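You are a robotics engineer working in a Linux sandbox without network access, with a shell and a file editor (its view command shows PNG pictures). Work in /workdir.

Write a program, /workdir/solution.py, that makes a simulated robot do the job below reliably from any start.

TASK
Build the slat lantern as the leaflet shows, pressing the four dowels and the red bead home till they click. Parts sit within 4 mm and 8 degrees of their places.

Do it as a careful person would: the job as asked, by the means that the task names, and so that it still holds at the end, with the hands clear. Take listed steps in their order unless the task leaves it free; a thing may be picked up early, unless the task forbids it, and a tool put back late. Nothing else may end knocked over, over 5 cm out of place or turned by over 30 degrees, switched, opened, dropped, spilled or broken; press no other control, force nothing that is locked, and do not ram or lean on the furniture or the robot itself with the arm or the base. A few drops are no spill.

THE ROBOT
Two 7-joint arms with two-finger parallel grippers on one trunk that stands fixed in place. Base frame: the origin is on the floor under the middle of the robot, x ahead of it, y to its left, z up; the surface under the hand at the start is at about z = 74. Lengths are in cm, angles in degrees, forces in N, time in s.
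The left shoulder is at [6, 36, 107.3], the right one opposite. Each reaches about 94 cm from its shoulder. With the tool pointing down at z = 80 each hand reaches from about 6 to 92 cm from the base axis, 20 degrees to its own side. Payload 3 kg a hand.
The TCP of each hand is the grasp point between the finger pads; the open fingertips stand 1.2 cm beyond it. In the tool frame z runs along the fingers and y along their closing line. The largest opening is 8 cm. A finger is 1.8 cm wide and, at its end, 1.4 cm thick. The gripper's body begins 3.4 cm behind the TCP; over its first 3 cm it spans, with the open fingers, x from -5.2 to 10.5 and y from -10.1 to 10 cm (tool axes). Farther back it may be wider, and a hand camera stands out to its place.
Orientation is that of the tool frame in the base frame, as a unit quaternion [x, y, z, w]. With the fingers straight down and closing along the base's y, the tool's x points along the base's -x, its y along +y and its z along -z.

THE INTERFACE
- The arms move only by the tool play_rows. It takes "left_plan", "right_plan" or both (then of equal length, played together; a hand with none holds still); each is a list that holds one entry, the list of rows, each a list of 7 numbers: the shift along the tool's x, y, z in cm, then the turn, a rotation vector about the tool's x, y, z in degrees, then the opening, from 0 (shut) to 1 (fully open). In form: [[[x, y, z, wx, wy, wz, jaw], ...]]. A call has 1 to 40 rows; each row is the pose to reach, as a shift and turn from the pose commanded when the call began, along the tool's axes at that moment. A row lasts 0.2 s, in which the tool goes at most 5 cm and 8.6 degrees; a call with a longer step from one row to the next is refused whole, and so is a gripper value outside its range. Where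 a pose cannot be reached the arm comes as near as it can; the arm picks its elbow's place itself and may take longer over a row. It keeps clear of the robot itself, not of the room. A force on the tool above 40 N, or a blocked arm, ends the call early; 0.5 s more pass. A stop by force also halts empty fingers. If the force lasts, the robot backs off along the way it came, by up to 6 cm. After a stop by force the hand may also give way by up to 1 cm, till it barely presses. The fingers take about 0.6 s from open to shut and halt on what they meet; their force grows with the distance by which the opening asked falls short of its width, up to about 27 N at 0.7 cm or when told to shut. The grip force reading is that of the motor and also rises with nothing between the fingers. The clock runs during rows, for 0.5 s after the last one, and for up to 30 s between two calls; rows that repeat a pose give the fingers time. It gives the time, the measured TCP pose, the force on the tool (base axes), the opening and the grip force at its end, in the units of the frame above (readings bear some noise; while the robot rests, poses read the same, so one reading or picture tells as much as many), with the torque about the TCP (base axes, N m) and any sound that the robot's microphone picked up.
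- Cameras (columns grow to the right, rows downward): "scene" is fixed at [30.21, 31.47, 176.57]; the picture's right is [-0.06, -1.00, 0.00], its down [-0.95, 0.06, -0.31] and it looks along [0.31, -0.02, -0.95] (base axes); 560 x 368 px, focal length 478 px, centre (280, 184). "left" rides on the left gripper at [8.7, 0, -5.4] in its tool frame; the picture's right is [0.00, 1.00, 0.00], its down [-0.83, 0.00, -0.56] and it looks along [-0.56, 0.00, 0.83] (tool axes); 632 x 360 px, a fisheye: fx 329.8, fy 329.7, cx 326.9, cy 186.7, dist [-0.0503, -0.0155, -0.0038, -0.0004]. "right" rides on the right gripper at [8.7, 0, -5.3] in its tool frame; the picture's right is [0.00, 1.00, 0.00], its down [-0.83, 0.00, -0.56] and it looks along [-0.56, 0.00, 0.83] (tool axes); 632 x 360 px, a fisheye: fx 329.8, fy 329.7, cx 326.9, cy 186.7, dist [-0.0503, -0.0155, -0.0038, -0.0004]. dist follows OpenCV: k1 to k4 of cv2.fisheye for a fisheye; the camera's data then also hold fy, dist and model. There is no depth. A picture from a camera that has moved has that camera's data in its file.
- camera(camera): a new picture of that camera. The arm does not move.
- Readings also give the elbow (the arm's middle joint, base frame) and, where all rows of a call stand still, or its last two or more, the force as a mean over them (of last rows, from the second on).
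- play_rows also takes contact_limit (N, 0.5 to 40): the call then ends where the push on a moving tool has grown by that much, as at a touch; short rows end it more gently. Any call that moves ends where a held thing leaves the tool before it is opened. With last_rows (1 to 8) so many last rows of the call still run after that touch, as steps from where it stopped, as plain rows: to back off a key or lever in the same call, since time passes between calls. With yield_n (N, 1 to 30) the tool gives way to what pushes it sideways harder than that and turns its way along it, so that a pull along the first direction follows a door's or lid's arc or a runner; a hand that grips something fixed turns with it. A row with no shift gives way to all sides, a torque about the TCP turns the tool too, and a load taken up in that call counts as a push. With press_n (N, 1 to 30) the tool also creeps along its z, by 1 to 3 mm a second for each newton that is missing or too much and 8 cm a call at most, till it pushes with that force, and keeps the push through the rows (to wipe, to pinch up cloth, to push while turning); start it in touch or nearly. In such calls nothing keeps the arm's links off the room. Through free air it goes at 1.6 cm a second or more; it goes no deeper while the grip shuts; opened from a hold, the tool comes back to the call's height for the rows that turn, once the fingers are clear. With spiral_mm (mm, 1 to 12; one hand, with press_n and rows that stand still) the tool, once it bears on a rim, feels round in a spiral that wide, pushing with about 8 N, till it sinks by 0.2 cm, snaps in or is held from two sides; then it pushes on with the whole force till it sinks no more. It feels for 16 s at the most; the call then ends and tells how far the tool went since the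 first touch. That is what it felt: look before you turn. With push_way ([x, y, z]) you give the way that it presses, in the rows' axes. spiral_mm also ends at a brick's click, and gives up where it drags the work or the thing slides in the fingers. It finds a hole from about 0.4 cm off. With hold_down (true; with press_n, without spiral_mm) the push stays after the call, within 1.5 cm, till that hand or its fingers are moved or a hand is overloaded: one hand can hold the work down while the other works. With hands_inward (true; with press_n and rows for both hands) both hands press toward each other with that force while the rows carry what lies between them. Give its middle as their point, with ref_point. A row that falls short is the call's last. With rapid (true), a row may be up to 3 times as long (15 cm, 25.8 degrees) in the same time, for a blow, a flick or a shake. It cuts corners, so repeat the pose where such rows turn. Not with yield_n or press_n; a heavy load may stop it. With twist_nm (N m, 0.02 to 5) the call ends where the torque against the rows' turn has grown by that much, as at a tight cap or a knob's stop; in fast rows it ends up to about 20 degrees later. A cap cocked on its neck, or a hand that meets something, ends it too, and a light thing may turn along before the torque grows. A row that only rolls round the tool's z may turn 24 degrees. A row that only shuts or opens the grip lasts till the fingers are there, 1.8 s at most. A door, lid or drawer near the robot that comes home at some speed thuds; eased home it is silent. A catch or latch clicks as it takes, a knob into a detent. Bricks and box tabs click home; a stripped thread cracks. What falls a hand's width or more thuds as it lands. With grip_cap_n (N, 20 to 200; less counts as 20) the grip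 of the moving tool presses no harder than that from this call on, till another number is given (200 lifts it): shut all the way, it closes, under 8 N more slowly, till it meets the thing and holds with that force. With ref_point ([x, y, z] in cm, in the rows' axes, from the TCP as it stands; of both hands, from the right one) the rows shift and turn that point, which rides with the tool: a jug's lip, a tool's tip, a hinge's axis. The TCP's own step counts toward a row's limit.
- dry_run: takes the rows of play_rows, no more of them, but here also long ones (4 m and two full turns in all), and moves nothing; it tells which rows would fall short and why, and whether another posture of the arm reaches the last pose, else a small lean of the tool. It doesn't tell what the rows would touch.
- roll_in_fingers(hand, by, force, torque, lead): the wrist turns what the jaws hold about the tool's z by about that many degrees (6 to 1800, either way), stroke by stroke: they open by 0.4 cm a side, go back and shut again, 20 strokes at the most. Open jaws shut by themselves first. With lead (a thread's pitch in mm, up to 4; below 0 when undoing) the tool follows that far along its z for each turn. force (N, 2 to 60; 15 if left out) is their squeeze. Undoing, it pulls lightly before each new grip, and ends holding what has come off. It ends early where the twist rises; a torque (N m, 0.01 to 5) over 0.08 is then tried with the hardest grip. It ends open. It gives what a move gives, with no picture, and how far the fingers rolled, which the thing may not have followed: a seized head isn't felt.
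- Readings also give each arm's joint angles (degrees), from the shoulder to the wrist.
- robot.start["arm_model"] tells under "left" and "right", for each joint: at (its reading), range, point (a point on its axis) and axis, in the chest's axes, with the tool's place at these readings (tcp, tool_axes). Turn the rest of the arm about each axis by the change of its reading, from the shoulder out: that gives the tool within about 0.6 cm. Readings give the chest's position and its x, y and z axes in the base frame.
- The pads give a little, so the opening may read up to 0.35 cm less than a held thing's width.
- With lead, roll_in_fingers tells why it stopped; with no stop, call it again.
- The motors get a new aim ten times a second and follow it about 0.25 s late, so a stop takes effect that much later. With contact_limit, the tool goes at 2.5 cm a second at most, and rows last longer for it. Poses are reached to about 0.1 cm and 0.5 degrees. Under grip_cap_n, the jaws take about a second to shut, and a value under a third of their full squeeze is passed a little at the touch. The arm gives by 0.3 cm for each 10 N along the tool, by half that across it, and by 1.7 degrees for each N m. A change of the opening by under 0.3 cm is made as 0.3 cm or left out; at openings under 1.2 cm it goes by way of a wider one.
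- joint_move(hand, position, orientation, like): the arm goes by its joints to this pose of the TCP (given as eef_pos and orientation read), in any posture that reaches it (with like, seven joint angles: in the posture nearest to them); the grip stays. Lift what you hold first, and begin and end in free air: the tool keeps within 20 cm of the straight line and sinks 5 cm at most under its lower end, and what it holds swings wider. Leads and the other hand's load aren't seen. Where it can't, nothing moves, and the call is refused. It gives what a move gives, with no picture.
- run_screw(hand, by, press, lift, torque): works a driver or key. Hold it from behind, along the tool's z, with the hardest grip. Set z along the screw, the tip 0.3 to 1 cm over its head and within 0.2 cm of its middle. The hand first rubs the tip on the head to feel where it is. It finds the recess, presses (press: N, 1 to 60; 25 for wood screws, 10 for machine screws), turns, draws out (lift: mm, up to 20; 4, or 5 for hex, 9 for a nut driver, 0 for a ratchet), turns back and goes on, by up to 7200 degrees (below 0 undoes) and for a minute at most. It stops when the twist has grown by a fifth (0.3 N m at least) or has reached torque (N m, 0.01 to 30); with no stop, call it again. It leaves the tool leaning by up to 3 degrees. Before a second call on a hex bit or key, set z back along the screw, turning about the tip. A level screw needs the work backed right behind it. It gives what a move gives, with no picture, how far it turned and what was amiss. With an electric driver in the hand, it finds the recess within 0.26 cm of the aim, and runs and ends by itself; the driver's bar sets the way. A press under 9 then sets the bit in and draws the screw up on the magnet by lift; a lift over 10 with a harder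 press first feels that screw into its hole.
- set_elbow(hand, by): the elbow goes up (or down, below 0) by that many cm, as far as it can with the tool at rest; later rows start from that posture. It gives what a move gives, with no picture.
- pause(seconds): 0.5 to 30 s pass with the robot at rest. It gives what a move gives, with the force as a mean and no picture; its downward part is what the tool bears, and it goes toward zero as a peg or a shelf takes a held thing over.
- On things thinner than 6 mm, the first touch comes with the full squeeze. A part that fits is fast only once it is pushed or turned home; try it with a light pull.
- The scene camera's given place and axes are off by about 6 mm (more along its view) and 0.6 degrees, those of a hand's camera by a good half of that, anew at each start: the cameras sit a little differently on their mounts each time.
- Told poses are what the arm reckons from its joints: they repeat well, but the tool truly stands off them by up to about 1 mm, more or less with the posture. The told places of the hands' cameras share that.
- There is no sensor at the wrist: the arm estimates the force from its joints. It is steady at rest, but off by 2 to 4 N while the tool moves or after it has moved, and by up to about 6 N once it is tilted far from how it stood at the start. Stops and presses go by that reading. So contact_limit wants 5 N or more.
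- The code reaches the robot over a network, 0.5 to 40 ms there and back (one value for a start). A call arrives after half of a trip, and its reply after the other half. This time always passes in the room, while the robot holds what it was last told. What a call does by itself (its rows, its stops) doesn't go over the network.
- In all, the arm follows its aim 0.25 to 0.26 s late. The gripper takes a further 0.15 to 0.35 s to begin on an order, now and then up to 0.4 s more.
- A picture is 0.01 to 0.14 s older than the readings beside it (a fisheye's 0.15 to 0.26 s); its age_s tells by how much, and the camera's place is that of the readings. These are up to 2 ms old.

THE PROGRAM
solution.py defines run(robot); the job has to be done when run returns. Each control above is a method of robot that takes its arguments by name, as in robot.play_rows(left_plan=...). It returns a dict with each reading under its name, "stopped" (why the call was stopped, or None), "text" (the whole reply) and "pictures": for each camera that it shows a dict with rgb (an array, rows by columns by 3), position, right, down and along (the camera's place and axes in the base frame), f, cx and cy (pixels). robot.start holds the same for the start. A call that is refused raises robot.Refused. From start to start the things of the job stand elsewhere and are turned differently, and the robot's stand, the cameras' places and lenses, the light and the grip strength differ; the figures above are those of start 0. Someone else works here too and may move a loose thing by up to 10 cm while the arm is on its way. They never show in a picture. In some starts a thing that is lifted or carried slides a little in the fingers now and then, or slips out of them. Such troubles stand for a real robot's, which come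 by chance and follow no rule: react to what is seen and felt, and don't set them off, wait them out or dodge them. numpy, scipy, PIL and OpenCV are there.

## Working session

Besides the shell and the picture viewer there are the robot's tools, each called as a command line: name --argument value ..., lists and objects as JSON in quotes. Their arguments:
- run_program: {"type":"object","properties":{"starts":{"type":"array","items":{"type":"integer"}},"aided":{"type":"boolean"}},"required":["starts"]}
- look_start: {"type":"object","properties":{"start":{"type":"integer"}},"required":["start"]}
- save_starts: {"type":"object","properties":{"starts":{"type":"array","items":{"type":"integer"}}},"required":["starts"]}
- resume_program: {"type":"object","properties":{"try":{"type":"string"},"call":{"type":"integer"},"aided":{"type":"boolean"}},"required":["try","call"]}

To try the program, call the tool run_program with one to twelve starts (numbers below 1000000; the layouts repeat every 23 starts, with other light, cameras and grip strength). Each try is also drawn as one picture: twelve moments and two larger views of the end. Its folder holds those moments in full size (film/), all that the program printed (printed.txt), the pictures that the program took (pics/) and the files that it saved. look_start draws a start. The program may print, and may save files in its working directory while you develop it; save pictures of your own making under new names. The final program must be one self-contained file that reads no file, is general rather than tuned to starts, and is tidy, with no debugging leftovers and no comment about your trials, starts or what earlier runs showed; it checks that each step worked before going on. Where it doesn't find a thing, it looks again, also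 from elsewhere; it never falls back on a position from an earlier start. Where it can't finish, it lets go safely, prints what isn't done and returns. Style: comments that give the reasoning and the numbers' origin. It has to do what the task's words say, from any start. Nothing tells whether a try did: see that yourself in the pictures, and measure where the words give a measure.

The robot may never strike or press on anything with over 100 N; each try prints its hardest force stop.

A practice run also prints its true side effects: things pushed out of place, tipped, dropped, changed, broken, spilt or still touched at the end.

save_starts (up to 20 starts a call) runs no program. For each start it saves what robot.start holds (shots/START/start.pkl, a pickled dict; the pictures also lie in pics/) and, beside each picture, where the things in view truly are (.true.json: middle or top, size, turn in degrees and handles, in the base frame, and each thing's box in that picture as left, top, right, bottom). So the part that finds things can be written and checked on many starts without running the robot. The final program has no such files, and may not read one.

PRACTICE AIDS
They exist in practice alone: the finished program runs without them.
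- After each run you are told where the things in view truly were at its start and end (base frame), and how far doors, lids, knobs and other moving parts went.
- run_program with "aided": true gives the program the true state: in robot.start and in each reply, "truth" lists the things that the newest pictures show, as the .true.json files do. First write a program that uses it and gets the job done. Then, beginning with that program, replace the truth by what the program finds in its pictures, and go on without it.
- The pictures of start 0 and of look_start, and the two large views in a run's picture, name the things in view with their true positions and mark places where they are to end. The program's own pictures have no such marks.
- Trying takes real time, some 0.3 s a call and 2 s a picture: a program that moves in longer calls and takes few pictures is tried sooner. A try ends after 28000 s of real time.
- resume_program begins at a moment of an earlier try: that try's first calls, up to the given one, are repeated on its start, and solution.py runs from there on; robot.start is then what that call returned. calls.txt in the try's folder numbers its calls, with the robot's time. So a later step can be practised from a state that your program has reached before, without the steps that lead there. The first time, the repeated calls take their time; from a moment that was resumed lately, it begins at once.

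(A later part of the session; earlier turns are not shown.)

```bash
cd /workdir && cat dev/parts/50_finding.py
```

```text
# ---------------------------------------------------------------------------------------------
# Finding things
# ---------------------------------------------------------------------------------------------
def find_leaflet(views):
    """The middle of the leaflet's foot: where its border is brightest against its surroundings."""
    def border(inset):
        half, up = LEAFLET_WIDE / 2 - inset, np.linspace(2, 14, 9)
        sides = [np.stack([0 * up, 0 * up + y, up], 1) for y in (-half, half)]
        foot = [[0, y, inset] for y in np.linspace(-19, 19, 18)]
        return leaflet(Pose()).pose.outward(np.vstack([*sides, foot]))

    def contrast(feet, inset):
        total, count = 0, 0
        for view in views:
            inner, outer = (feet[:, None] + border(d) for d in (inset, -inset))
            seen = (view.shows(inner.reshape(-1, 3)) & view.shows(outer.reshape(-1, 3))).reshape(len(feet), -1)
            white = view.colour("white")
            rise = sample(white, view.project(inner)) - sample(white, view.project(outer))
            total, count = total + (np.clip(rise, -1, 1) * seen).sum(1), count + seen.sum(1)
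        return total / np.maximum(count, 24)

    # The first search covers all places from which the parts in front of it could be reached.
    best = np.array([82.0, 16.0, TABLE])
    for long, wide, step in ((14, 24, 0.7), (1, 1, 0.1)):
        feet = best + np.mgrid[-long:long:step, -wide:wide:step, 0:1].reshape(3, -1).T
        scores = contrast(feet, max(step, 0.3))
        best = feet[np.argmax(scores)]
    return Pose(best) if scores.max() > 0.3 else None


def find_room(views):
    """The room, from the leaflet and from the two edges of the table that lie near it."""
    foot = find_leaflet(views)
    if foot is None:
        return None

    def edge(lines, across):
        """The line along which the brightness steps most steadily, away from coloured things."""
        steps = 0
        for view in views:
            sides = [view.project(lines + d * np.array(across)) for d in (-0.25, 0.25, -0.9, 0.9)]
            white = [sample(view.colour("white"), side) for side in sides]
            step = white[0] - white[1] - (white[2] - white[3]) * 0.25 / 0.9  # less a shadow's even slope
            step *= np.min([sample(view.colour("dull"), side) for side in sides], 0)
            step *= view.shows(lines.reshape(-1, 3), [leaflet(foot)], 8).reshape(step.shape)
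            steps = steps + np.abs(np.clip(step, -0.1, 0.1).mean(1)) + np.abs(np.median(step, 1))
        return lines[np.argmax(steps), 0]

    side = foot.outward(np.mgrid[-26:16:0.5, 28:44:0.1, 0:1].transpose(2, 1, 3, 0)[:, :, 0])
    front = foot.outward(np.mgrid[-38:-25:0.1, -15:25:0.5, 0:1].transpose(1, 2, 3, 0)[:, :, 0])
    return Room(standing(edge(front, [1, 0, 0])[0], edge(side, [0, 1, 0])[1]), foot)


# How each kind is sought from above: its colour, the height at which it is cut, and the length
# and width of that cut (no width: a disc). Of the shade, which is clear, only the rim is sure to show.
LOOKS = {"base": ("brown", BASE_HIGH, BASE_SIDE, BASE_SIDE),
         "roof": ("wood", ROOF_HIGH, ROOF_SIDE, ROOF_SIDE),
         "rack": ("wood", RACK_HIGH, RACK_LONG, RACK_WIDE),
         "shade": ("glass", SHADE_HIGH, 2 * SHADE_RADIUS, None),
         **{c + " slat": (c, SLAT_HIGH, SLAT_LONG, SLAT_WIDE) for c in LAYERS},
         "tea light": ("white", LIGHT_HIGH, 2 * LIGHT_RADIUS, None),
         "bead": ("red", SLAT_HIGH, 2 * BEAD_RADIUS, None)}
CELL, VOXEL = 1 / 3, 0.4


def stencil(long, wide, yaw, hollow):
    """A filter that gives the mean within a shape less the mean over a band around it."""
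    half = int((np.hypot(long, wide or 0) / 2 + 1.5) / CELL)
    points = np.mgrid[-half:half + 1, -half:half + 1, 0:1].transpose(1, 2, 3, 0)[:, :, 0] * CELL
    shape = block(long, wide, 99) if wide else post(long / 2, 0, 99)
    out = shape.distance(points @ turn("z", yaw) + 50 * UP)
    inside, band = np.clip(0.5 - out / CELL, 0, 1), (out > 0.35) & (out < 1.2)
    inside *= (out > -0.35) | (not hollow)
    return (inside / inside.sum() - band / band.sum()).astype(np.float32)


class Overview:
    """The table as seen from above, put together from several views."""

    def __init__(self, views, room):
        self.views, self.room, self.cuts = views, room, {}
        cells = np.mgrid[-3:TABLE_DEEP + 2:CELL, -OWN_WIDE - 3:3:CELL, 0:1]
        self.grid = room.corner.outward(cells.transpose(1, 2, 3, 0)[:, :, 0])

    def sheet(self, colour, height):
        """The colour's map on a level plane; near and steep views count most."""
        if height not in self.cuts:
            points, cut = self.grid.reshape(-1, 3) + height * UP, []
            for view in self.views:
                ray = view.pose.pos - points
                weight = view.shows(points, [self.room.leaflet]) * (ray[:, 2] / norm(ray) ** 2) ** 2
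                cut.append((view.project(points), weight))
            self.cuts[height] = cut
        total = sum(weight * sample(view.colour(colour), pixels)
                    for view, (pixels, weight) in zip(self.views, self.cuts[height]))
        weights = sum(weight for _, weight in self.cuts[height])
        sheet = np.where(weights > 0, total / (weights + 1e-12), np.median(total / (weights + 1e-12)))
        return sheet.reshape(self.grid.shape[:2]).astype(np.float32)

    def guesses(self, name, known, rise=0.0):
        """Likely poses of a kind of thing that stands at some rise, the best first, away from known things."""
        colour, height, long, wide = LOOKS[name]
        sheet = self.sheet(colour, rise + height)
        yaws = np.arange(0, 90 if wide == long else 180, 5) if wide else [0]
        scores = np.array([cv2.filter2D(sheet, -1, stencil(long, wide, yaw, name == "shade"))
                           for yaw in yaws])
        score = scores.max(0) * self.room.on_table(self.grid, 0.3)
        for thing in known:
            score[thing.distance(self.grid + 0.2 * UP) < 0.5] = 0
        for _ in range(6):
            cell = np.unravel_index(np.argmax(score), score.shape)
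            if score[cell] < 0.22:
                return
            guess = Thing(name, standing(*self.grid[cell][:2], yaws[np.argmax(scores[:, cell[0], cell[1]])]))
            yield guess.at(guess.pose.lifted(rise))
            score[guess.distance(self.grid + 0.2 * UP) < 0.8] = 0


def best_views(thing, views, others, count=5):
    """The nearest views that show much of a thing."""
    def shown(view):
        return view.shows(thing.skin()[::7], [t for t in others if t is not thing]).mean() > 0.45

    return sorted(filter(shown, views), key=lambda v: norm(v.pose.pos - thing.middle))[:count]


def freedom_of(thing):
    """How a thing can be out of place: one that rests on the table can only shift and turn on it."""
    if not thing.rests:
        return ASKEW
    upward = np.abs(thing.pose.rot[2]).round()
    return np.r_[3 * (1 - upward), 30 * upward * [1, 1, not thing.is_round]]


def share_of(colour, points, views, others=()):
    """How much of what the views show of some points has a colour."""
    seen = np.array([view.shows(points, others) for view in views])
    values = np.array([sample(view.colour(colour), view.project(points)) for view in views])
    return (values * seen).sum() / max(seen.sum(), 1)


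def has_flame(light, views):
    """Tells the tea light from other bright spots."""
    return share_of("dull", light.pose.outward(np.outer((2.1, 2.4, 2.7), UP)), views) < 0.5


def find(names, views, room, known=(), count=5):
    """Seeks one thing for each of the names and fits it to count views; gives those found."""
    overview, found = Overview(views, room), []
    for name in (n for n in LOOKS if n in names):
        wanted = names.count(name)
        for guess in overview.guesses(name, [*known, *found]):
            others = [*known, *found, room.leaflet]
            seen_in = best_views(guess, views, others, count)
            if not seen_in or fit(guess, seen_in, freedom_of(guess), others, (1.0, 0.5, 0.3)) < enough(guess):
                continue
            if any(t.distance(guess.middle) < 0.3 for t in [*known, *found]):
                continue
            if name == "tea light" and not has_flame(guess, seen_in):
                continue
            found.append(guess)
            wanted -= 1
            if not wanted:
                break
    return found


def carve(colour, views, room, known):
    """Points in space that have a colour from all sides and belong to no known thing, each with the
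    number of views that show it against another colour."""
    cells = np.mgrid[0:TABLE_DEEP:VOXEL, -OWN_WIDE:2:VOXEL, VOXEL:DOWEL_TOP + 3:VOXEL]
    points = room.corner.outward(cells.reshape(3, -1).T)
    coloured = np.array([sample(view.colour(colour), view.project(points)) > 0.5 for view in views])
    kept = np.flatnonzero(coloured.sum(0) >= 2)
    kept = kept[np.all([t.distance(points[kept]) > 0.3 for t in [*known, *room.furniture[1:]]], 0)]
    alike = [room.leaflet, *(t for t in known if any(s.colour == colour for s in t.solids))]
    points, (hits, misses) = points[kept], np.zeros((2, len(kept)))
    for view, has_colour in zip(views, coloured[:, kept]):
        eye, seen = view.pose.pos, view.shows(points, [t for t in known if t.kind != "shade"])
        behind = np.any([t.hides(eye, eye + 4 * (points - eye), 0) for t in alike], 0)
        hits, misses = hits + (seen & has_colour & ~behind), misses + (seen & ~has_colour)
    weights = hits - 3 * misses
    best = np.argsort(-weights, kind="stable")[:min((weights >= 1).sum(), 1500)]
    return points[best], weights[best]


def clouds(points, weights, half, radius):
    """The points within a capsule, for the few places where it holds the most weight."""
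    chance = np.random.default_rng(0)
    for _ in range(5):
        if len(points) < 8:
            return
        a, b = points[chance.choice(len(points), (2, 3000), p=weights / weights.sum())]
        offsets, axes = points - (a + b)[:, None] / 2, unit(b - a)[:, None]
        inside = norm(offsets - axes * np.clip((offsets * axes).sum(-1, keepdims=True), -half, half)) < radius
        inside = inside[np.argmax(inside @ weights)]
        if inside.sum() >= 8:
            yield points[inside]
        points, weights = points[~inside], weights[~inside]


def settled(thing):
    """The thing at rest on the table, if it is nearly so."""
    if thing.kind in ("slat", "dowel") and thing.pose.tilt > 90:
        thing = thing.turned(OVER)
    if thing.is_round and thing.pose.tilt > 8:
        thing = thing.turned(turn("z", heading(thing.pose.rot[2]) - 90))  # its y axis upward
    rot = thing.pose.rot
    axis = np.argmax(np.abs(rot[2]))
    lean = swing(rot[:, axis] * np.sign(rot[2, axis]), UP)
    laid = thing.laid(thing.middle, from_vector(lean) @ rot)
    moved = laid.pose.outward(thing.bounds) - thing.pose.outward(thing.bounds)
    return laid if np.abs(moved[:, 2]).max() < 0.45 else thing


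# The half length and the radius of a capsule that holds a part.
CAPSULES = {"slat": (4.8, 1.3), "dowel": (4.8, 0.5), "roof": (0, 8), "bead": (0, 1.4)}


def poses_for(name, views, room, known):
    """Rough poses of a part that may have fallen: from its colour in space, or by heights if it has none."""
    part = Thing(name, Pose())
    if part.kind not in CAPSULES:
        overview = Overview(views, room)
        for rise in (0, SLAT_HIGH, BASE_HIGH) if part.kind in FLOORS else ():
            yield from (guess.pose for guess in overview.guesses(name, [], rise))
        return
    for cloud in clouds(*carve(part.solids[0].colour, views, room, known), *CAPSULES[part.kind]):
        longest, _, thinnest = np.linalg.svd(cloud - cloud.mean(0), full_matrices=False)[2]
        along = frame(UP, longest, UP + 0.01).rot
        rots = {"slat": [along @ turn("z", roll) @ ON_END for roll in (0, 30, 60, 90, 135)],
                "dowel": [along],
                "roof": [frame(UP, thinnest * np.sign(thinnest[2]), longest).rot @ turn("z", yaw)
                         for yaw in (0, 30, 60)],
                "bead": [UPRIGHT, *(turn("z", yaw) @ ON_SIDE for yaw in (0, 45, 90, 135))]}
        yield from (Pose(cloud.mean(0), rot) @ Pose(-part.centre) for rot in rots[part.kind])


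def find_anyhow(name, views, room, known):
    """Seeks a part that may lie in any way, also on top of others; gives it, or None."""
    def fitted(thing, freedom, reaches):
        others = [*known, room.leaflet]
        return fit(thing, best_views(thing, views, others), freedom, others, reaches)

    def is_possible(thing):
        """It has to be borne by something, and to be clear of all but the dowels, which it may hang on."""
        space = Space(known, [room.table])
        if any(t.kind != "dowel" for t in space.touched(thing, -0.35)) or not space.touched(thing, 0.4):
            return False
        if thing.kind == "dowel":
            axis = thing.pose.outward(np.outer(np.arange(0.3, DOWEL_LONG, 0.4), UP))
            trace("wood", thing.middle, share_of("wood", axis, views, known))  # DEV
            return share_of("wood", axis, views, known) > 0.88
        return thing.kind != "light" or has_flame(thing, best_views(thing, views, known))

    guesses = [Thing(name, pose) for pose in poses_for(name, views, room, known)]
    found = find([name], views, room, known) + [
        settled(g) for g in guesses if fitted(g, (1.5, 1.5, 1.5, 20, 20, 20), (1.2, 0.8, 0.5, 0.3)) > enough(g)]
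    # Where it fits as well, a thing is rather taken to stand as it should.
    scored = [(fitted(t, freedom_of(t), (0.3,)) + 0.04 * t.stands + 0.03 * t.rests, t) for t in found]
    scored = [(score, t) for score, t in scored if score > enough(t) and is_possible(t)]
    trace("anyhow", name, [(round(float(s), 2), t.middle, round(t.pose.tilt), bool(t.rests)) for s, t in scored])  # DEV
    return max(scored, key=lambda pair: pair[0])[1] if scored else None


def is_mark(name):
    """Things with long, sharp edges serve as marks for the calibration."""
    return name.split()[-1] in ("base", "roof", "slat")


def calibrate(views, things):
    """Fits the cameras' mounts, together with the marks, to views from several sides."""
    marks = [t for t in things if is_mark(t.name)]
    cameras = list({id(v.camera): v.camera for v in views}.values())
    for reach in (0.8, 0.4, 0.25):
        edges = [Edges(t, v, reach, things) for t in marks for v in views
                 if norm(t.middle - v.pose.pos) < 38]
        adjust(edges, {t: ON_TABLE for t in marks}, cameras)


def along_grain(base, views, others):
    """The base's pose with its x axis along the grain, where the brightness varies least."""
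    spots = np.mgrid[-5.6:5.7:0.4, -5.6:5.7:0.4, 0:1].transpose(1, 2, 3, 0)[:, :, 0]
    bare = (norm(spots) > RING_RADIUS + 0.7) & (np.abs(np.abs(spots[..., :2]) - HOLE).max(-1) > 0.9)
    points, streaks = base.pose.outward(spots + UP * BASE_HIGH), np.zeros(2)
    for view in best_views(base, views, others, 3):
        seen = bare & view.shows(points.reshape(-1, 3), [t for t in others if t is not base]).reshape(bare.shape)
        white = np.where(seen, sample(view.colour("white"), view.project(points)), np.nan)
        streaks += [np.nanmedian(np.abs(w[4:] - 2 * w[2:-2] + w[:-4])) for w in (white, white.T)]
    return base.pose @ Pose(rot=turn("z", 90 * np.argmin(streaks)))
```

```bash
cd /workdir && cat dev/parts/60_bench.py
```

```text
# ---------------------------------------------------------------------------------------------
# The bench: what lies where, and how the hands get about
# ---------------------------------------------------------------------------------------------
# Clearances. Things are known to about 0.15 cm, the room and the hand's own shape to about 0.4.
FINGER_ROOM, BODY_ROOM = 0.15, 0.55
TRAVEL_ROOMS = (2.0, 0.7, 0.35)  # in free moves the arm lags and cuts corners, so more is better
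SLIDE = 1.1  # a load may slide this far down in the fingers and still be held
LOAD_ROOM = 0.6  # how high over things a load is carried, should it have slid down
TOUCH = 10.0  # a push that counts as a touch; the force reading is off by up to 6 N

# Where the hands look from, as seen from the table's near left corner: x, y, z, yaw, pitch. The
# yaws differ widely because only a turn about the vertical shows how a camera sits in its mount.
LOOKOUTS = {"left": [(6, -16, 23, 0, 0), (20, -14, 28, 0, -10), (18, -30, 21, -70, 0),
                     (16, -36, 20, 0, 0), (18, -42, 21, 55, 0), (8, -52, 25, -15, 0)],
            "right": [(6, -64, 26, 0, 0), (24, -68, 28, 0, -5), (12, -50, 22, 55, 0),
                      (14, -58, 23, -30, 0)]}
KIT = ["base", "roof", "rack", "shade", "tea light", "bead"] + [c + " slat" for c in LAYERS] * 2


def at_height(arm, pose, z):
    return arm.drawn_in(Pose([*pose.pos[:2], z], pose.rot))


class Bench:
    def __init__(self, robot):
        self.robot = robot
        self.left, self.right = Arm(robot, "left"), Arm(robot, "right")
        self.room = None
        self.loose = []  # what stands on the table
        self.seated = []  # what sits in the rack or on the base
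        self.failed = []  # the poses of grips that haven't worked

    def other(self, arm):
        return self.right if arm is self.left else self.left

    @property
    def things(self):
        return self.loose + self.seated

    def named(self, name):
        return [t for t in self.loose if t.name == name]

    def on(self, holder):
        return [t for t in self.seated if t.holder is holder]

    def riders(self, holder):
        """What shows, besides its outline, where a thing stands: the parts on it, and open holes."""
        parts = [t for t in self.on(holder) if t.kind in ("dowel", "slat", "roof")]
        holes = places("dowel", parts) if holder.kind == "base" else []
        return parts + [Seated("hole", holder, place.lifted(DOWEL_SUNK)) for place in holes]

    def scene(self):
        """All that can hide something from a camera."""
        return [*self.things, self.room.leaflet, *(a.carried() for a in (self.left, self.right) if a.load)]

    # --- getting about ---
    def space(self, arm=None, without=(), also=()):
        """What is in the way; with an arm, the other arm too."""
        large, other = [*self.room.furniture, *also], arm and self.other(arm)
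        if other:
            large += other.body() + ([other.carried()] if other.load else [])
        return Space([t for t in self.things if t not in without], large)

    @staticmethod
    def in_way(arm, space, pose, width=None, load=None, room=None, limbs=True):
        """The things that the arm comes too near to at a pose; room is the clearance for all of it."""
        found = space.touched(arm.finger_pair(pose, width), room or FINGER_ROOM)
        for body in (HAND.at(pose), *(arm.limbs(pose) if limbs else ())):
            found |= space.touched(body, room or BODY_ROOM)
        if load:
            found |= space.touched(load.at((pose @ load.pose).lifted(-SLIDE)), room or FINGER_ROOM)
        return found

    def tracks(self, start, goal):
        """Tracks as seen from above: straight, with the turn first, by a place with room to turn in,
        backing out from beside the leaflet first, and bowed to either side. All keep over the table."""
        yield [start, goal]
        yield [start, Pose(start.pos, goal.rot), goal]
        corner = self.room.corner
        middle, aside = corner.inward((start.pos + goal.pos) / 2), unit(cross(UP, goal.pos - start.pos))
        for x, y in ((middle[0], -18), (12, -18), (8, -26)):
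            via = corner.outward([min(x, middle[0]), min(y, middle[1]), middle[2]])
            yield [start, Pose(via, start.rot), Pose(via, goal.rot), goal]
        if corner.inward(start.pos)[0] > 24:
            yield [start, start.shifted([-14, 0, 0]), goal]
        for via in (corner.outward(middle + bow * aside) for bow in (-9, 9, -16, 16)):
            if self.room.on_table(via, 6):
                yield [start, Pose(via, goal.rot), goal]

    def low_way(self, arm, track):
        """The track, just over whatever lies under it, so that a load can't fall far; and its cost."""
        space, level = Space(self.things, [self.room.table]), min(track[0].pos[2], track[-1].pos[2])
        poses = track[:1] + [p for a, b in zip(track, track[1:]) for p in arm.line(a, b, 1.5)]
        heights = [next((z for z in level + np.arange(0, 15, 0.5) if not self.in_way(
            arm, space, at_height(arm, p, z), load=arm.load, room=LOAD_ROOM, limbs=False)), level + 15) for p in poses]
        heights = ndimage.maximum_filter1d(heights, 3)
        bends = np.r_[True, np.abs(np.diff(heights, 2)) > 0.01, True]
        way = [at_height(arm, p, z) for p, z, bend in zip(poses, heights, bends)
               if bend or any(p.close_to(corner) for corner in track)]
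        return np.sum(heights - level + 2), [*way, track[-1]]

    def ways(self, arm, goal):
        """Ways to a goal, each with the room to be kept on it: low ones for a load, then ever higher
        ones, and last those that pass under the other hand."""
        tracks, (bottom, top) = list(self.tracks(arm.pose, goal)), sorted((arm.pose.pos[2], goal.pos[2]))
        if arm.load and norm((goal.pos - arm.pose.pos)[:2]) > 3:
            for _, way in sorted((self.low_way(arm, t) for t in tracks), key=lambda low: low[0]):
                yield way, TRAVEL_ROOMS[-1]
        levels = [top + rise for rise in (0, 3, 7, 12)] + [z for z in (bottom + 8, bottom + 3) if z < top]
        for room, level, track in itertools.product(TRAVEL_ROOMS, levels, tracks):
            yield [*(at_height(arm, p, level) for p in track), goal], room

    def with_elbow(self, arm, space, way, then):
        """The way, with a swing of the elbow put in where the limbs need one; or None.

        then are the poses that follow on it. A swing is given by the joints' angles at its end.
        """
        def clear(joints, room):
            limbs = arm.limbs(arm.linkage.chain(joints)[0], joints)
            return not any(space.touched(limb, room) for limb in limbs)

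        def fits(joints):
            return arm.linkage.allows(joints) and abs(joints[2]) <= most and clear(joints, room)

        def run_through(joints, poses):
            """The joints at each of the poses, as far as they fit, and the most that the arm twists."""
            found, twist = [joints], 0
            for a, b in zip(poses, poses[1:]):
                for pose in arm.line(a, b, 2.5):
                    joints = arm.linkage.follow(joints, pose)
                    twist = max(twist, abs(joints[2]))
                    if not fits(joints):
                        return found, np.inf
                found.append(joints)
            return found, twist

        def can_swing(start, joints, pose):
            """The joints go straight to their new angles, and the hand strays meanwhile.

            With the wrist or the shoulder stretched out, the arm doesn't take the posture asked.
            """
            strayed, bent = arm.linkage.chain((start + joints) / 2)[0], joints[5] > 3 and abs(joints[1]) > 6
            return bent and fits(joints) and norm(strayed.pos - pose.pos) < 2.0 and not any(
                self.in_way(arm, space, p, load=arm.load, room=0.7, limbs=False) for p in (pose, strayed))

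        # An arm that is too near to something already, or too twisted, may only not get worse.
        room = next((r for r in (BODY_ROOM, 0, -1, -2) if clear(arm.joints, r)), -3)
        most, poses = max(TWIST_MOST, abs(arm.joints[2]) + 2), [arm.pose, *way, *then]
        plain, twist = run_through(arm.joints, poses)
        best = (twist - 12, way)  # a swing has to be worth it
        for i in sorted({0, 1, len(way) // 2, len(way) - 1, len(way)} & set(range(len(plain)))):
            for sense in (1, -1) if best[0] > TWIST_EASY else ():
                for joints in arm.linkage.swings(plain[i], sense):
                    if not can_swing(plain[i], joints, poses[i]):
                        break
                    if abs(joints[2]) < best[0] and (twist := run_through(joints, poses[i:])[1]) < best[0]:
                        best = (twist, [*way[:i], joints, *way[i:]])
        return best[1] if best[0] < np.inf else None

    def route(self, arm, goal, then=()):
        """A free way to a goal, or None."""
        if not arm.reaches(goal):
            return None
        space = self.space(arm)

        def too_near(pose, room):
            return self.in_way(arm, space, pose, load=arm.load, room=room, limbs=False)

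        def free(pose, room):
            found = too_near(pose, room)
            if arm.spare(pose) < -0.5 or not found <= near[room]:
                return False
            rising = norm((pose.pos - arm.pose.pos)[:2]) < 0.5 and pose.pos[2] >= arm.pose.pos[2]
            return not found or too_near(pose, 0.1) <= (touching if rising else set())

        # What the hand is near to at either end can't be given that much room on the way.
        near = {room: too_near(arm.pose, room) | too_near(goal, room) for room in TRAVEL_ROOMS}
        touching, failures = too_near(arm.pose, 0.1), 0
        for whole, room in self.ways(arm, goal):
            way = [b for a, b in zip([arm.pose] + whole, whole) if b is goal or not a.close_to(b)]
            if all(free(p, room) for a, b in zip([arm.pose] + way, way) for p in arm.line(a, b, 1.4)):
                way, failures = self.with_elbow(arm, space, way, then), failures + 1
                if way or failures > 12:
                    return way
        return None

    def go(self, arm, way):
        """Follows a way and comes to rest; gives the reason of a stop, or None."""
        if not way:
            return None
        for i, step in enumerate(way):
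            if not isinstance(step, Pose):
                return self.go(arm, way[:i]) or arm.take_posture(step) or self.go(arm, way[i + 1:])
        pace = 2.5 if arm.load else 3.5
        # Only on the way down could something that stands unseen be caught against the table.
        if way[-1].pos[2] < min([arm.pose, *way][-2].pos[2] - 1, TABLE + 15):
            return arm.move(*way[:-1], pace=pace) or arm.move(way[-1], pace=0.5, settle=2, contact_limit=TOUCH)
        return arm.move(*way, pace=pace, settle=2)

    def travel(self, arm, goal, then=()):
        """Takes a hand to a goal in free air, in a posture from which it can go on through then."""
        way = self.route(arm, goal, then)
        if way is None:
            self.park(self.other(arm))
            way = self.route(arm, goal, then) or self.route(arm, goal, then[:1])
        if way is None:
            raise Trouble(f"there is no free way for the {arm.side} hand")
        stopped = self.go(arm, way)
        trace("travel", arm.side, len(way), stopped, arm.pose.pos, arm.joints, arm.elbow)  # DEV
        if stopped:
            raise Trouble(f"the {arm.side} hand was stopped on its way ({stopped})")
        if not arm.pose.close_to(goal):
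            raise Trouble(f"the {arm.side} hand fell short of its goal")

    def park(self, arm):
        """Takes a hand out of the other one's way, to the front of its own shoulder."""
        way = None if arm.pose.close_to(arm.rest) else self.route(arm, arm.rest)
        if way:
            self.go(arm, way)

    # --- looking ---
    def look(self, arm):
        return View(arm.picture(), arm.camera, [arm.finger_pair(fat=0.15), *self.other(arm).body()])

    def tour(self):
        """Pictures of the whole table, from all lookouts that can be got to."""
        views = []
        for arm in (self.left, self.right):
            for x, y, z, yaw, pitch in LOOKOUTS[arm.side]:
                spot = arm.drawn_in(self.room.corner @ tool([x, y, z], yaw, pitch))
                if self.route(arm, spot):
                    self.travel(arm, spot)
                    views.append(self.look(arm))
                    views[-1].hands += [arm.carried()] if arm.load else []
            self.park(arm)
        return views

    def survey(self):
        """Finds the room and the kit, and calibrates the cameras on it."""
        # Nothing is known yet but that the hands start in free air, high over the table's front.
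        self.right.move(self.right.rest)
        for y, pitch in ((22, 8), (12, 15), (30, 15)):
            self.left.move(tool([56, y, TABLE + 31], 0, pitch), settle=2)
            first = self.look(self.left)
            self.room = find_room([first])
            if self.room:
                break
        else:
            raise Trouble("the leaflet isn't to be seen")
        views = [first] + self.tour()
        self.room = find_room(views) or self.room
        # Until the cameras are calibrated their views disagree, so each mark is sought in one alone.
        calibrate(views, find([n for n in KIT if is_mark(n)], views, self.room, count=1))
        self.room = find_room(views) or self.room
        self.loose = find(KIT, views, self.room)
        calibrate(views, self.loose)
        for thing in self.loose:
            fit(thing, best_views(thing, views, self.things), freedom_of(thing), self.things, (0.3,))
            self.take_in(thing, views)

    def take_in(self, thing, views):
        """Notes what goes with a thing that has been found: the base's grain, the rack's dowels."""
        if thing.kind == "base":
            thing.pose = along_grain(thing, views, self.things)
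        if thing.kind == "rack":
            self.seated += [Seated("dowel", thing, Pose([k * RACK_PITCH, 0, RACK_FLOOR]))
                            for k in (-1.5, -0.5, 0.5, 1.5)]

    def missing(self):
        """The names of the parts of the kit whose places aren't known."""
        known = self.things + [arm.load for arm in (self.left, self.right) if arm.load]
        return list((Counter(KIT + ["dowel"] * 4) - Counter(t.name for t in known)).elements())

    def is_there(self, thing, views, reaches=(0.8, 0.4, 0.2)):
        """Fits a thing, and what rides on it, to views; tells whether it is there."""
        before = thing.pose
        score = fit(thing, views, freedom_of(thing), self.scene(), reaches, self.riders(thing))
        trace("refit", thing.name, score, thing.pose.pos - before.pos, wrap(thing.pose.yaw - before.yaw))  # DEV
        if score < enough(thing):
            thing.pose = before
        return score >= enough(thing)

    def seek_base(self, base, views):
        """Finds a base that has been shifted, by the uppermost flat part on it."""
        top = [base, *(t for t in self.on(base) if t.kind in ("slat", "roof"))][-1]
        before, place = base.pose, base.pose.inverse() @ top.pose
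        guesses = Overview(views, self.room).guesses(top.name, [], place.pos[2])
        for pose in (g.pose @ t @ place.inverse() for g in guesses for t in turns_of(top)):
            base.pose = standing(*pose.pos[:2], pose.yaw)
            if abs(wrap(pose.yaw - before.yaw)) <= 45 and self.is_there(base, best_views(base, views, self.loose)):
                return
        base.pose = before

    def resurvey(self):
        """Looks the whole table over again and forgets what is no longer where it was; gives the views."""
        views = self.tour()
        for thing in [t for t in self.loose if t.kind != "rack"]:
            if self.is_there(thing, best_views(thing, views, self.loose), (0.5, 0.25)):
                continue
            trace("gone", thing.name, thing.pose.pos)  # DEV
            if thing.kind == "base":
                self.seek_base(thing, views)
            else:
                self.loose.remove(thing)
        return views

    def seek(self, name, views):
        found = find_anyhow(name, views, self.room, self.things)
        trace("missing", name, found and found.pose, found and found.pose.tilt)  # DEV
        if found:
            snap("found " + name, best_views(found, views, self.things, 2) or views[:1], [found])  # DEV
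            self.loose.append(found)
            self.take_in(found, views)
```

```bash
cd /workdir && cat dev/parts/70_grips.py dev/parts/75_plan.py
```

```text
# ---------------------------------------------------------------------------------------------
# Grips and places
# ---------------------------------------------------------------------------------------------
# How high over a standing thing's foot the fingertips stay. They have to clear the ring (tea light),
# the plate (roof) and the knob (bead); shade and dowel are held at the top.
FLOORS = {"slat": 0.3, "light": 0.8, "shade": 4.2, "dowel": 7.6, "roof": 0.9, "bead": 0.45}
PRESSED = ("dowel", "bead")
PAD = 0.45  # the point of the pads, beyond the TCP, that is put on the thing's axis
HOVER = 6.5  # a hand looks from this high over its grip; a whole slat is in view from there
ACROSS = np.array([0.0, 1.0, 0.0])  # the closing line, in the tool frame

Grip = namedtuple("Grip", "cost pose opening pitch offset")


def width_of(load):
    """How wide a load is between the fingers."""
    if load.kind == "slat":
        return SLAT_WIDE if abs(load.pose.rot[1, 1]) > 0.7 else SLAT_HIGH
    return 2 * (KNOB_RADIUS if load.kind == "roof" else load.high[0])


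def pinch(spot, yaw, pitch, lean=0.0, opening=0.0):
    """The tool's pose with the pads over a spot and the lowest corner of the fingertips level with it."""
    pose = tool(spot, yaw, pitch) @ Pose(rot=turn("x", lean))
    return pose.lifted(np.abs(pose.rot[2]) @ [0.9, opening / 2 + 1.4, TIP - PAD]) @ Pose([0, 0, -PAD])


def grip_spots(thing, bearing):
    """Where the fingertips may go on a thing, by their offset from its middle; and the hand's yaws."""
    if thing.kind != "slat" and thing.pose.tilt < 8:
        return {0: thing.pose.outward(UP * FLOORS[thing.kind])}, bearing + np.arange(0, 360, 15)
    x, y, z = thing.pose.rot.T
    if thing.kind == "slat":
        along, across, depth = x, y if abs(y[2]) < 0.7 else z, SLAT_HIGH / 2 - FLOORS["slat"]
    else:
        along, across, depth = z, cross(UP, z), min(thing.high[0] - 0.18, 0.6)
    offsets = (0, -1, 1, -2, 2, -3, 3, -4, 4, -4.7, 4.7) if thing.kind in ("slat", "dowel") else (0,)
    return {d: thing.middle + d * along - depth * UP for d in offsets}, heading(across) + np.array([90, -90])


def grips(thing, arm, askew=False):
    """The ways in which an arm could reach and grip a thing, the plainest first.

    A pitch about the closing line adds reach and takes the hand away from what stands beside the
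    thing; so does a grip off a slat's middle. In a tight corner the closing line may also be askew
    or lean, for the pads turn a slat square as they shut.
    """
    bearing, found = heading(thing.pose.pos - arm.shoulder), []
    spots, yaws = grip_spots(thing, bearing)
    width = width_of(held(thing, tool(thing.middle, yaws[0])))
    slants = itertools.product((0, -15, 15, -30, 30, -40, 40), (0, -6, 6, -12, 12)) if askew else [(0, 0)]
    for (skew, lean), yaw, offset, pitch in itertools.product(slants, yaws, spots, (0, *range(-44, 45, 8))):
        slopes = np.abs(np.tan(np.radians([skew, lean])))
        span = width * np.hypot(1, slopes[0]) + slopes @ [1.8, 1.2]
        pose = pinch(spots[offset], yaw + skew, pitch, lean, span + 0.8)
        if arm.reaches(pose):
            cost = abs(pitch) / 12 + 0.8 * abs(offset) + abs(wrap(yaw - bearing)) / 70
            cost += abs(skew) / 10 + abs(lean) / 4 + max(0, 2 - arm.spare(pose)) / 2
            found += [Grip(cost + extra, pose, span + 2 * gap, pitch, offset)
                      for gap, extra in ([(0.4, 0)] if askew else [(0.75, 0), (0.4, 0.4), (0.25, 1.5)])]
    return sorted(found, key=lambda grip: grip.cost)


# A push on a slat: a spot on its side and a direction, in its own frame, and the longest stroke.
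# Pushed in the middle it goes straight; pushed near an end it turns, by 25 degrees at the most.
Push = namedtuple("Push", "spot way longest")
HOOK_DEEP, HOOK_GAP = 0.7, 0.3  # how far under the top the fingertips go, and how far behind the side


def pushes(slat):
    half_long, half_wide, top = slat.high
    kinds = ((0, 0, 12), (0, -25, 12), (0, 25, 12), (-4.5, 0, 3.5), (4.5, 0, 3.5))
    across = [Push(np.array([x, -side * half_wide, top]), side * turn("z", swerve)[:, 1], longest)
              for x, swerve, longest in kinds for side in (1, -1)]
    return across + [Push(np.array([-side * half_long, 0, top]), np.array([side, 0, 0]), 12) for side in (1, -1)]


def pushed(slat, push, length):
    """The slat after a stroke. With even friction it turns about a point 2.8 beyond its middle."""
    x = push.spot[0]
    if not 0 < abs(x) < slat.high[0]:
        return slat.at(slat.pose @ Pose(push.way * length))
    pivot = np.array([-2.8 * np.sign(x), 0, 0])
    angle = np.degrees(np.arctan(push.way[1] * length / (x - pivot[0])))
    return slat.at(slat.pose @ Pose(pivot, turn("z", angle)) @ Pose(-pivot))


def hooks(slat, arm, push):
    """The ways to put the shut fingertips just behind the spot of a push, the plainest first.

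    The hand is 20 cm wide along its closing line but thin across it, so that it gets behind a slat
    that lies too near to the wall to be gripped.
    """
    edges = np.array(list(itertools.product((-0.9, 0.9), (-1.4, 1.4), np.linspace(-1, TIP, 23))))
    inward = slat.pose.rot @ np.round(push.way)
    found = []
    for yaw, pitch in itertools.product(range(0, 360, 15), range(-40, 41, 8)):
        hand = tool((0, 0, 0), heading(inward) + yaw, pitch)
        points = hand.outward(edges)
        lowest = points[:, 2].min()
        points = points[points[:, 2] <= lowest + HOOK_DEEP + 0.05]
        ahead = points @ inward
        bearing = points[ahead > ahead.max() - 0.02].mean(0)  # a corner, or the middle of a face
        pose = hand.shifted(slat.pose.outward(push.spot) - HOOK_GAP * inward - [*bearing[:2], lowest + HOOK_DEEP])
        if arm.reaches(pose):
            cost = abs(pitch) / 12 + (yaw % 90 > 0) * 3 + abs(wrap(heading(inward) + yaw)) / 140
            found.append(Grip(cost, pose, 0.0, pitch, yaw))
    return sorted(found, key=lambda grip: grip.cost)


def held(thing, pose, width=None):
    """The thing in the frame of the tool that grips it: the pads turn it square and draw it to their middle.

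    Its top is toward the wrist where it has a choice, and a round thing's y axis is laid along the
    closing line. The width, if given, tells by which faces a slat is held.
    """
    if thing.kind in ("slat", "dowel", "bead") and thing.pose.rot[:, 2] @ pose.rot[:, 2] > 0:
        thing = thing.turned(OVER)
    own = pose.inverse() @ thing.pose
    x, y, z = own.rot.T
    if thing.kind == "slat":
        flat = abs(y[1]) > abs(z[1]) if width is None else width > (SLAT_WIDE + SLAT_HIGH) / 2 - 0.06
        face = y if flat else z
    else:
        face = unit(ACROSS - z * z[1])
    own = Pose([0, 0, PAD], from_vector(swing(face * np.sign(face[1]), ACROSS))) @ own.shifted([0, 0, -PAD])
    own = own.shifted(-ACROSS * own.outward(thing.centre)[1])
    if thing.is_round:
        own = frame(own.pos, own.rot[:, 2], cross(ACROSS, own.rot[:, 2]))
    # Of these two only the lower part is looked for: their tops lie in the hand's shadow.
    foot = {"light": [(0, LIGHT_RADIUS - 0.1), (0.1, LIGHT_RADIUS)], "bead": BEAD_FOOT}.get(thing.kind)
    if foot:
        radius, high = foot[-1][1], {"light": LIGHT_HIGH, "bead": BEAD_HIGH}[thing.kind]
        lower = Round(foot + [(high / 2, radius)], LOOKS[thing.name][0])
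        return Thing(thing.name, own, [lower, post(radius, high / 2, high)])
    return Thing(thing.name, own)


def approach(pose):
    """The way to a grip, along the fingers; the thing is in the middle of the picture all along it."""
    return [pose @ Pose([0, 0, -HOVER * share]) for share in (1, 0.6, 0.3, 0)]


def lift_off(thing, pose):
    """Where the hand rises to from a grip: straight up, a dowel till it is out of its hole."""
    return pose.lifted(2.8 if thing.kind == "dowel" else 1.0)


def places(name, done):
    """Where the next part of this name may go, in the base's frame; done lists the parts there."""
    kind, top = name.split()[-1], BASE_HIGH
    if kind == "dowel":
        spots = [standing(x, y, 0, top - DOWEL_SUNK) for x in (-HOLE, HOLE) for y in (-HOLE, HOLE)]
    elif kind == "slat":
        # The lowest pair lies along the base's grain, each further one across the one before.
        layer = LAYERS.index(name.split()[0])
        spots = [standing(0, 0, 90 * layer, top + layer * SLAT_HIGH) @ Pose([0, y, 0]) for y in (-HOLE, HOLE)]
    else:
        top += {"roof": len(LAYERS) * SLAT_HIGH, "bead": len(LAYERS) * SLAT_HIGH + KNOB_TOP}.get(kind, 0)
        spots = [standing(0, 0, 0, top)]
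    return [s for s in spots if not any(t.name == name and norm(t.place.pos - s.pos) < 3 for t in done)]


DOWEL_TOP = BASE_HIGH - DOWEL_SUNK + DOWEL_LONG


def entry(name):
    """How high over the base's foot a part is when it begins to engage, and when it is let go.

    A slat is let go on the dowels as soon as the inner finger comes to the shade's rim.
    """
    kind, seat = name.split()[-1], places(name, [])[0].pos[2]
    if kind == "slat":
        return DOWEL_TOP, BASE_HIGH + SHADE_HIGH
    return {"light": BASE_HIGH + RING_HIGH, "shade": BASE_HIGH + FLAME_TOP, "dowel": BASE_HIGH,
            "roof": DOWEL_TOP, "bead": seat + PIN_TOP - KNOB_TOP}[kind], seat
# ---------------------------------------------------------------------------------------------
# Planning
# ---------------------------------------------------------------------------------------------
# A way to get at a thing. Its action is to "build" it in (the goal is a place on the base), to "shift"
# it (to a pose on the table) or to "push" it (by a stroke); blockers have to be moved first.
Option = namedtuple("Option", "cost arm thing action grip goal blockers")
AIM = SLIDE + 0.5  # a part is lined up this high over where it begins to engage


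def rests_for(thing):
    """How a thing may be put down, the best first, each with a cost.

    One grip turns a thing by a quarter at the most, about the closing line. So a slat that has
    fallen on its side is first stood on end, and then laid flat by its other faces.
    """
    rests = [(UPRIGHT, 5)] if thing.kind != "dowel" else []
    if not thing.stands:
        rests += [(ON_END, 8)] if thing.kind == "slat" else []
        rests += [(ON_SIDE, 30)] if thing.kind in ("slat", "dowel", "bead") else []
    return rests


def up_to_free(options):
    """The options up to the first that nothing is in the way of."""
    for option in options:
        yield option
        if not option.blockers:
            return


class Planner(Bench):
    """Chooses grips, places and what to move first."""

    @property
    def base(self):
        for base in self.named("base"):
            return base
        raise Trouble("the base isn't to be seen")

    def lantern(self):
        """The room that the finished lantern takes."""
        return Thing("lantern", self.base.pose, [block(SLAT_LONG, SLAT_LONG, DOWEL_TOP)])

    def is_fresh(self, grip):
        """Whether a grip is unlike those that have failed."""
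        return not any(norm(grip.pose.pos - pose.pos) < 0.8
                       and norm(to_vector(pose.rot.T @ grip.pose.rot)) < 10 for pose in self.failed)

    def movable(self, things):
        return all(t in self.loose and t.kind in FLOORS for t in things)

    def blockers(self, arm, space, poses, width):
        """The parts in the way of these poses, or None if something is that can't be moved."""
        found = set()
        for pose in poses:
            found |= self.in_way(arm, space, pose, width)
            if arm.spare(pose) < -0.5 or not self.movable(found):
                return None
        return found

    def is_clear(self, arm, space, poses, width, room=None):
        """Whether a hand can take all of these poses without moving anything first."""
        return all(arm.reaches(p) and not self.in_way(arm, space, p, width, room=room)
                   for p in poses) and arm.can_lean(poses[0])

    @staticmethod
    def ends(arm, load, spot):
        """The load's poses that suit a spot, each with the tool's pose; the easiest for the wrist first."""
        ends = [(spot @ t, spot @ t @ load.pose.inverse()) for t in turns_of(load)]
        return sorted(ends, key=lambda end: abs(arm.roll(end[1]) + ROLL_MIDDLE))

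    def best_place(self, arm, load, room=None):
        """The place on the lantern, turned as suits the hand, where a load can go; or None."""
        space, (engage, release), opening = self.space(), entry(load.name), width_of(load) + 0.8
        spots = [self.base.pose @ place for place in places(load.name, self.on(self.base))]
        # The far places come first, so that the hand never has to lean over what it has built.
        for spot in sorted(spots, key=lambda spot: -norm(spot.pos - arm.shoulder)):
            for pose, end in self.ends(arm, load, spot):
                poses = [end.lifted(TABLE + z - spot.pos[2]) for z in (release, engage + AIM)]
                if self.is_clear(arm, space, poses, opening, room):
                    return self.base.pose.inverse() @ pose
        return None

    def spots(self, thing, rest):
        """Poses on the table where a thing would be easy for the left hand to take, the best first.

        Best are those in the middle of the front, with room for a finger all round. To right a
        thing the hand has to lean far over, so for that it is kept away from the lantern.
        """
        space = self.space(without=[thing], also=[self.lantern()])
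        parts, found = Space([t for t in self.things if t is not thing], []), []
        yaws = (0, 90, 180, 270) if rest is not UPRIGHT else (0,) if thing.is_round else (0, 90)
        for x, y, yaw in itertools.product(np.arange(3, 30, 1.5), np.arange(-69, -8, 1.5), yaws):
            laid = thing.laid(self.room.corner.outward([x, y, 0]), turn("z", yaw) @ rest)
            on_table = self.room.on_table(laid.pose.outward(laid.bounds), 0.6).all()
            if on_table and not parts.touched(laid, 1.2):
                cost = abs(x - 10) + abs(y + 40) / 2 + yaw % 180 / 12 + 30 * len(parts.touched(laid, 2.4))
                if rest is not UPRIGHT:
                    cost += 4 * max(0, 22 - norm(laid.middle - self.base.middle))
                found.append((cost + 100 * (norm(laid.middle - thing.middle) < 6), laid))
        for _, laid in sorted(found, key=lambda f: f[0]):
            if rest is not UPRIGHT or any(self.blockers(self.left, space, approach(g.pose), g.opening) == set()
                                          for g in grips(laid, self.left)[:18] if g.cost < 3):
                yield laid.pose

    def free_spot(self, arm, load, spots):
        """The first of the spots, turned as suits the hand, where it can put the load down; or None."""
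        other, opening = self.other(arm), width_of(load) + 0.8
        space = self.space(also=[HAND.at(other.rest), *other.limbs(other.rest)])
        for spot in spots:
            for pose, end in self.ends(arm, load, spot):
                # Where the fingertips would meet the table first, the load is let go a little over it.
                short = TABLE + 0.2 - arm.finger_pair(end, opening).lowest
                poses = approach(end.lifted(max(short, 0)))[::-1] + [end.lifted(3)]
                if short < 0.8 and self.is_clear(arm, space, poses, opening):
                    return pose
        return None

    def grip_options(self, thing, arm, goal_for, action, extra=0, askew=False):
        """The options by a grip; goal_for tells where the thing can go when it is held in some way."""
        space, goals, tried = self.space(), {}, []
        for grip in grips(thing, arm, askew):
            poor = thing.kind not in PRESSED and (abs(grip.offset) > 2 or grip.cost > 7)
            if not self.is_fresh(grip) or action == "build" and poor:
                continue
            poses = approach(grip.pose)[::-1] + [lift_off(thing, grip.pose)]
            blockers = self.blockers(arm, space, poses, grip.opening)
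            if blockers is None or thing in blockers or any(b <= blockers for b in tried):
                continue
            load = held(thing, grip.pose)
            key = (*np.round(load.pose.pos * 4), *np.round(load.pose.rot.ravel() * 20))
            if key not in goals:
                goals[key] = goal_for(load)
            if goals[key] and arm.can_lean(grip.pose):
                tried.append(blockers)
                yield Option(grip.cost + extra, arm, thing, action, grip, goals[key], blockers)

    def build_options(self, thing, arm):
        return self.grip_options(thing, arm, lambda load: self.best_place(arm, load), "build")

    def shift_options(self, thing, arm, rest, extra, askew=False):
        spots = lru_cache(lambda: list(itertools.islice(self.spots(thing, rest), 40 if rest is UPRIGHT else 160)))
        return self.grip_options(thing, arm, lambda load: self.free_spot(arm, load, spots()), "shift", extra, askew)

    def sweep(self, slat, push):
        """The lengths of a push that a slat has room for, each with the parts that it would meet."""
        rest, swept = self.space(without=[slat], also=[self.lantern()]), set()
        for length in np.arange(1.5, push.longest + 0.1, 1):
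            end = pushed(slat, push, length)
            swept = swept | rest.touched(end, 0.4) - {self.room.table}
            if not self.movable(swept) or not self.room.on_table(end.pose.outward(0.7 * end.bounds)).all():
                return
            yield length, swept

    def freeing(self, slat, arm, push):
        """The lengths of a push that take a slat to where it can be gripped, each with the parts in the way."""
        rest, tried = self.space(without=[slat], also=[self.lantern()]), []
        for length, swept in self.sweep(slat, push):
            end = pushed(slat, push, length)
            # A slat may not go quite as reckoned, so a grip has to be free a little earlier, too.
            earlier = pushed(slat, push, length - 0.6).pose @ end.pose.inverse()
            for grip in [g for g in grips(end, arm) if g.cost < 7 and g.opening > SLAT_WIDE + 0.6][:80]:
                poses = [grip.pose, earlier @ grip.pose, approach(grip.pose)[0]]
                blockers = self.blockers(arm, rest, poses, grip.opening)
                if blockers is not None and not any(b <= swept | blockers for b in tried):
                    tried.append(swept | blockers)
                    yield length, swept | blockers
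            if any(b <= swept for b in tried):
                return

    def push_options(self, slat, arm, push, strokes):
        """The options for a push, by strokes that are given with the parts in their way."""
        space, rest, way = self.space(), self.space(without=[slat]), slat.pose.rot @ push.way
        checked = ((hook, self.blockers(arm, space, approach(hook.pose)[::-1], 0))
                   for hook in hooks(slat, arm, push) if self.is_fresh(hook))
        starts = list(itertools.islice((c for c in checked if c[1] is not None and slat not in c[1]), 20))
        for length, in_front in strokes if starts else ():
            for hook, above in starts:
                poses = [hook.pose.shifted(way * d) for d in np.arange(length + HOOK_GAP, 0, -1.5)]
                along = self.blockers(arm, rest, poses + approach(poses[0])[:-1], 0)
                if along is not None and all(arm.reaches(p) for p in poses):
                    yield Option(5 + hook.cost + length / 4, arm, slat, "push", hook, (push, length),
                                 in_front | above | along)
                    if above | along <= in_front:
                        break

    def searches(self, things, build, askew):
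        """Groups of searches for options, from the plain ones to the awkward ones."""
        arms, loose = (self.left, self.right), [t for t in things if t in self.loose]
        yield [self.build_options(t, self.left) for t in things if build]
        yield [self.build_options(t, self.right) for t in things if t.kind == "dowel" and build]
        for rank, arm in itertools.product(range(3), arms):
            yield [self.shift_options(t, arm, *rest) for t in loose for rest in rests_for(t)[rank:rank + 1]]
        slats = [t for t in loose if t.kind == "slat" and t.stands]
        yield [itertools.chain(*(self.push_options(t, arm, push, self.freeing(t, arm, push)) for push in pushes(t)))
               for t in slats for arm in arms]
        for arm in arms if askew else ():
            yield [self.shift_options(t, arm, *rest, askew=True) for t in loose if t.kind == "slat"
                   for rest in rests_for(t)[::2]]

    def options(self, things, build, askew):
        """The options for some things, the best first. The plain ones spare the search for others."""
        found = []
        for group in self.searches(things, build, askew):
            found += [option for search in group for option in up_to_free(search)]
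            if any(not option.blockers for option in found):
                break
        return sorted(found, key=lambda option: option.cost + 8 * len(option.blockers))

    def first_move(self, things, build, askew=False, waiting=frozenset(), known=None):
        """What to do first in order to get at one of the things, or None.

        waiting are the things that wait for these to be moved; known keeps the options found.
        """
        known = {} if known is None else known
        key = (tuple(things), build)
        if key not in known:
            known[key] = self.options(things, build, askew)
        for option in known[key]:
            if not option.blockers:
                return option
            if option.blockers & waiting or len(waiting) >= 3:
                continue
            moves = [self.first_move([b], False, askew, waiting | {option.thing}, known) for b in option.blockers]
            if all(moves):
                return min(moves, key=lambda move: move.cost)
        return None

    def detour(self, thing):
        """A push, of a slat or of one beside it, that frees nothing yet but opens a way to do so; or None."""
        near = [t for t in self.loose if t.kind == "slat" and t.stands and thing.distance(t.skin()).min() < 3]
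        for slat, arm in itertools.product(near, (self.left, self.right)):
            for push in pushes(slat):
                strokes = [stroke for stroke in self.sweep(slat, push) if stroke[0] in (3.5, 7.5)]
                for option in [o for o in self.push_options(slat, arm, push, strokes) if not o.blockers]:
                    before, slat.pose = slat.pose, pushed(slat, *option.goal).pose
                    leads_on, slat.pose = self.first_move([thing], True), before
                    if leads_on:
                        return option
        return None

    def hemmed_in(self, thing):
        """Whether a part lies so near to the base that the growing lantern would bar every grip."""
        if norm(thing.pose.pos - self.base.pose.pos) > 20 or thing.kind not in ("slat", "roof", "bead"):
            return False
        space = self.space(without=self.seated, also=[self.lantern()])
        return all(self.blockers(self.left, space, approach(g.pose), g.opening) is None
                   for g in grips(thing, self.left) if g.cost < 5)
```

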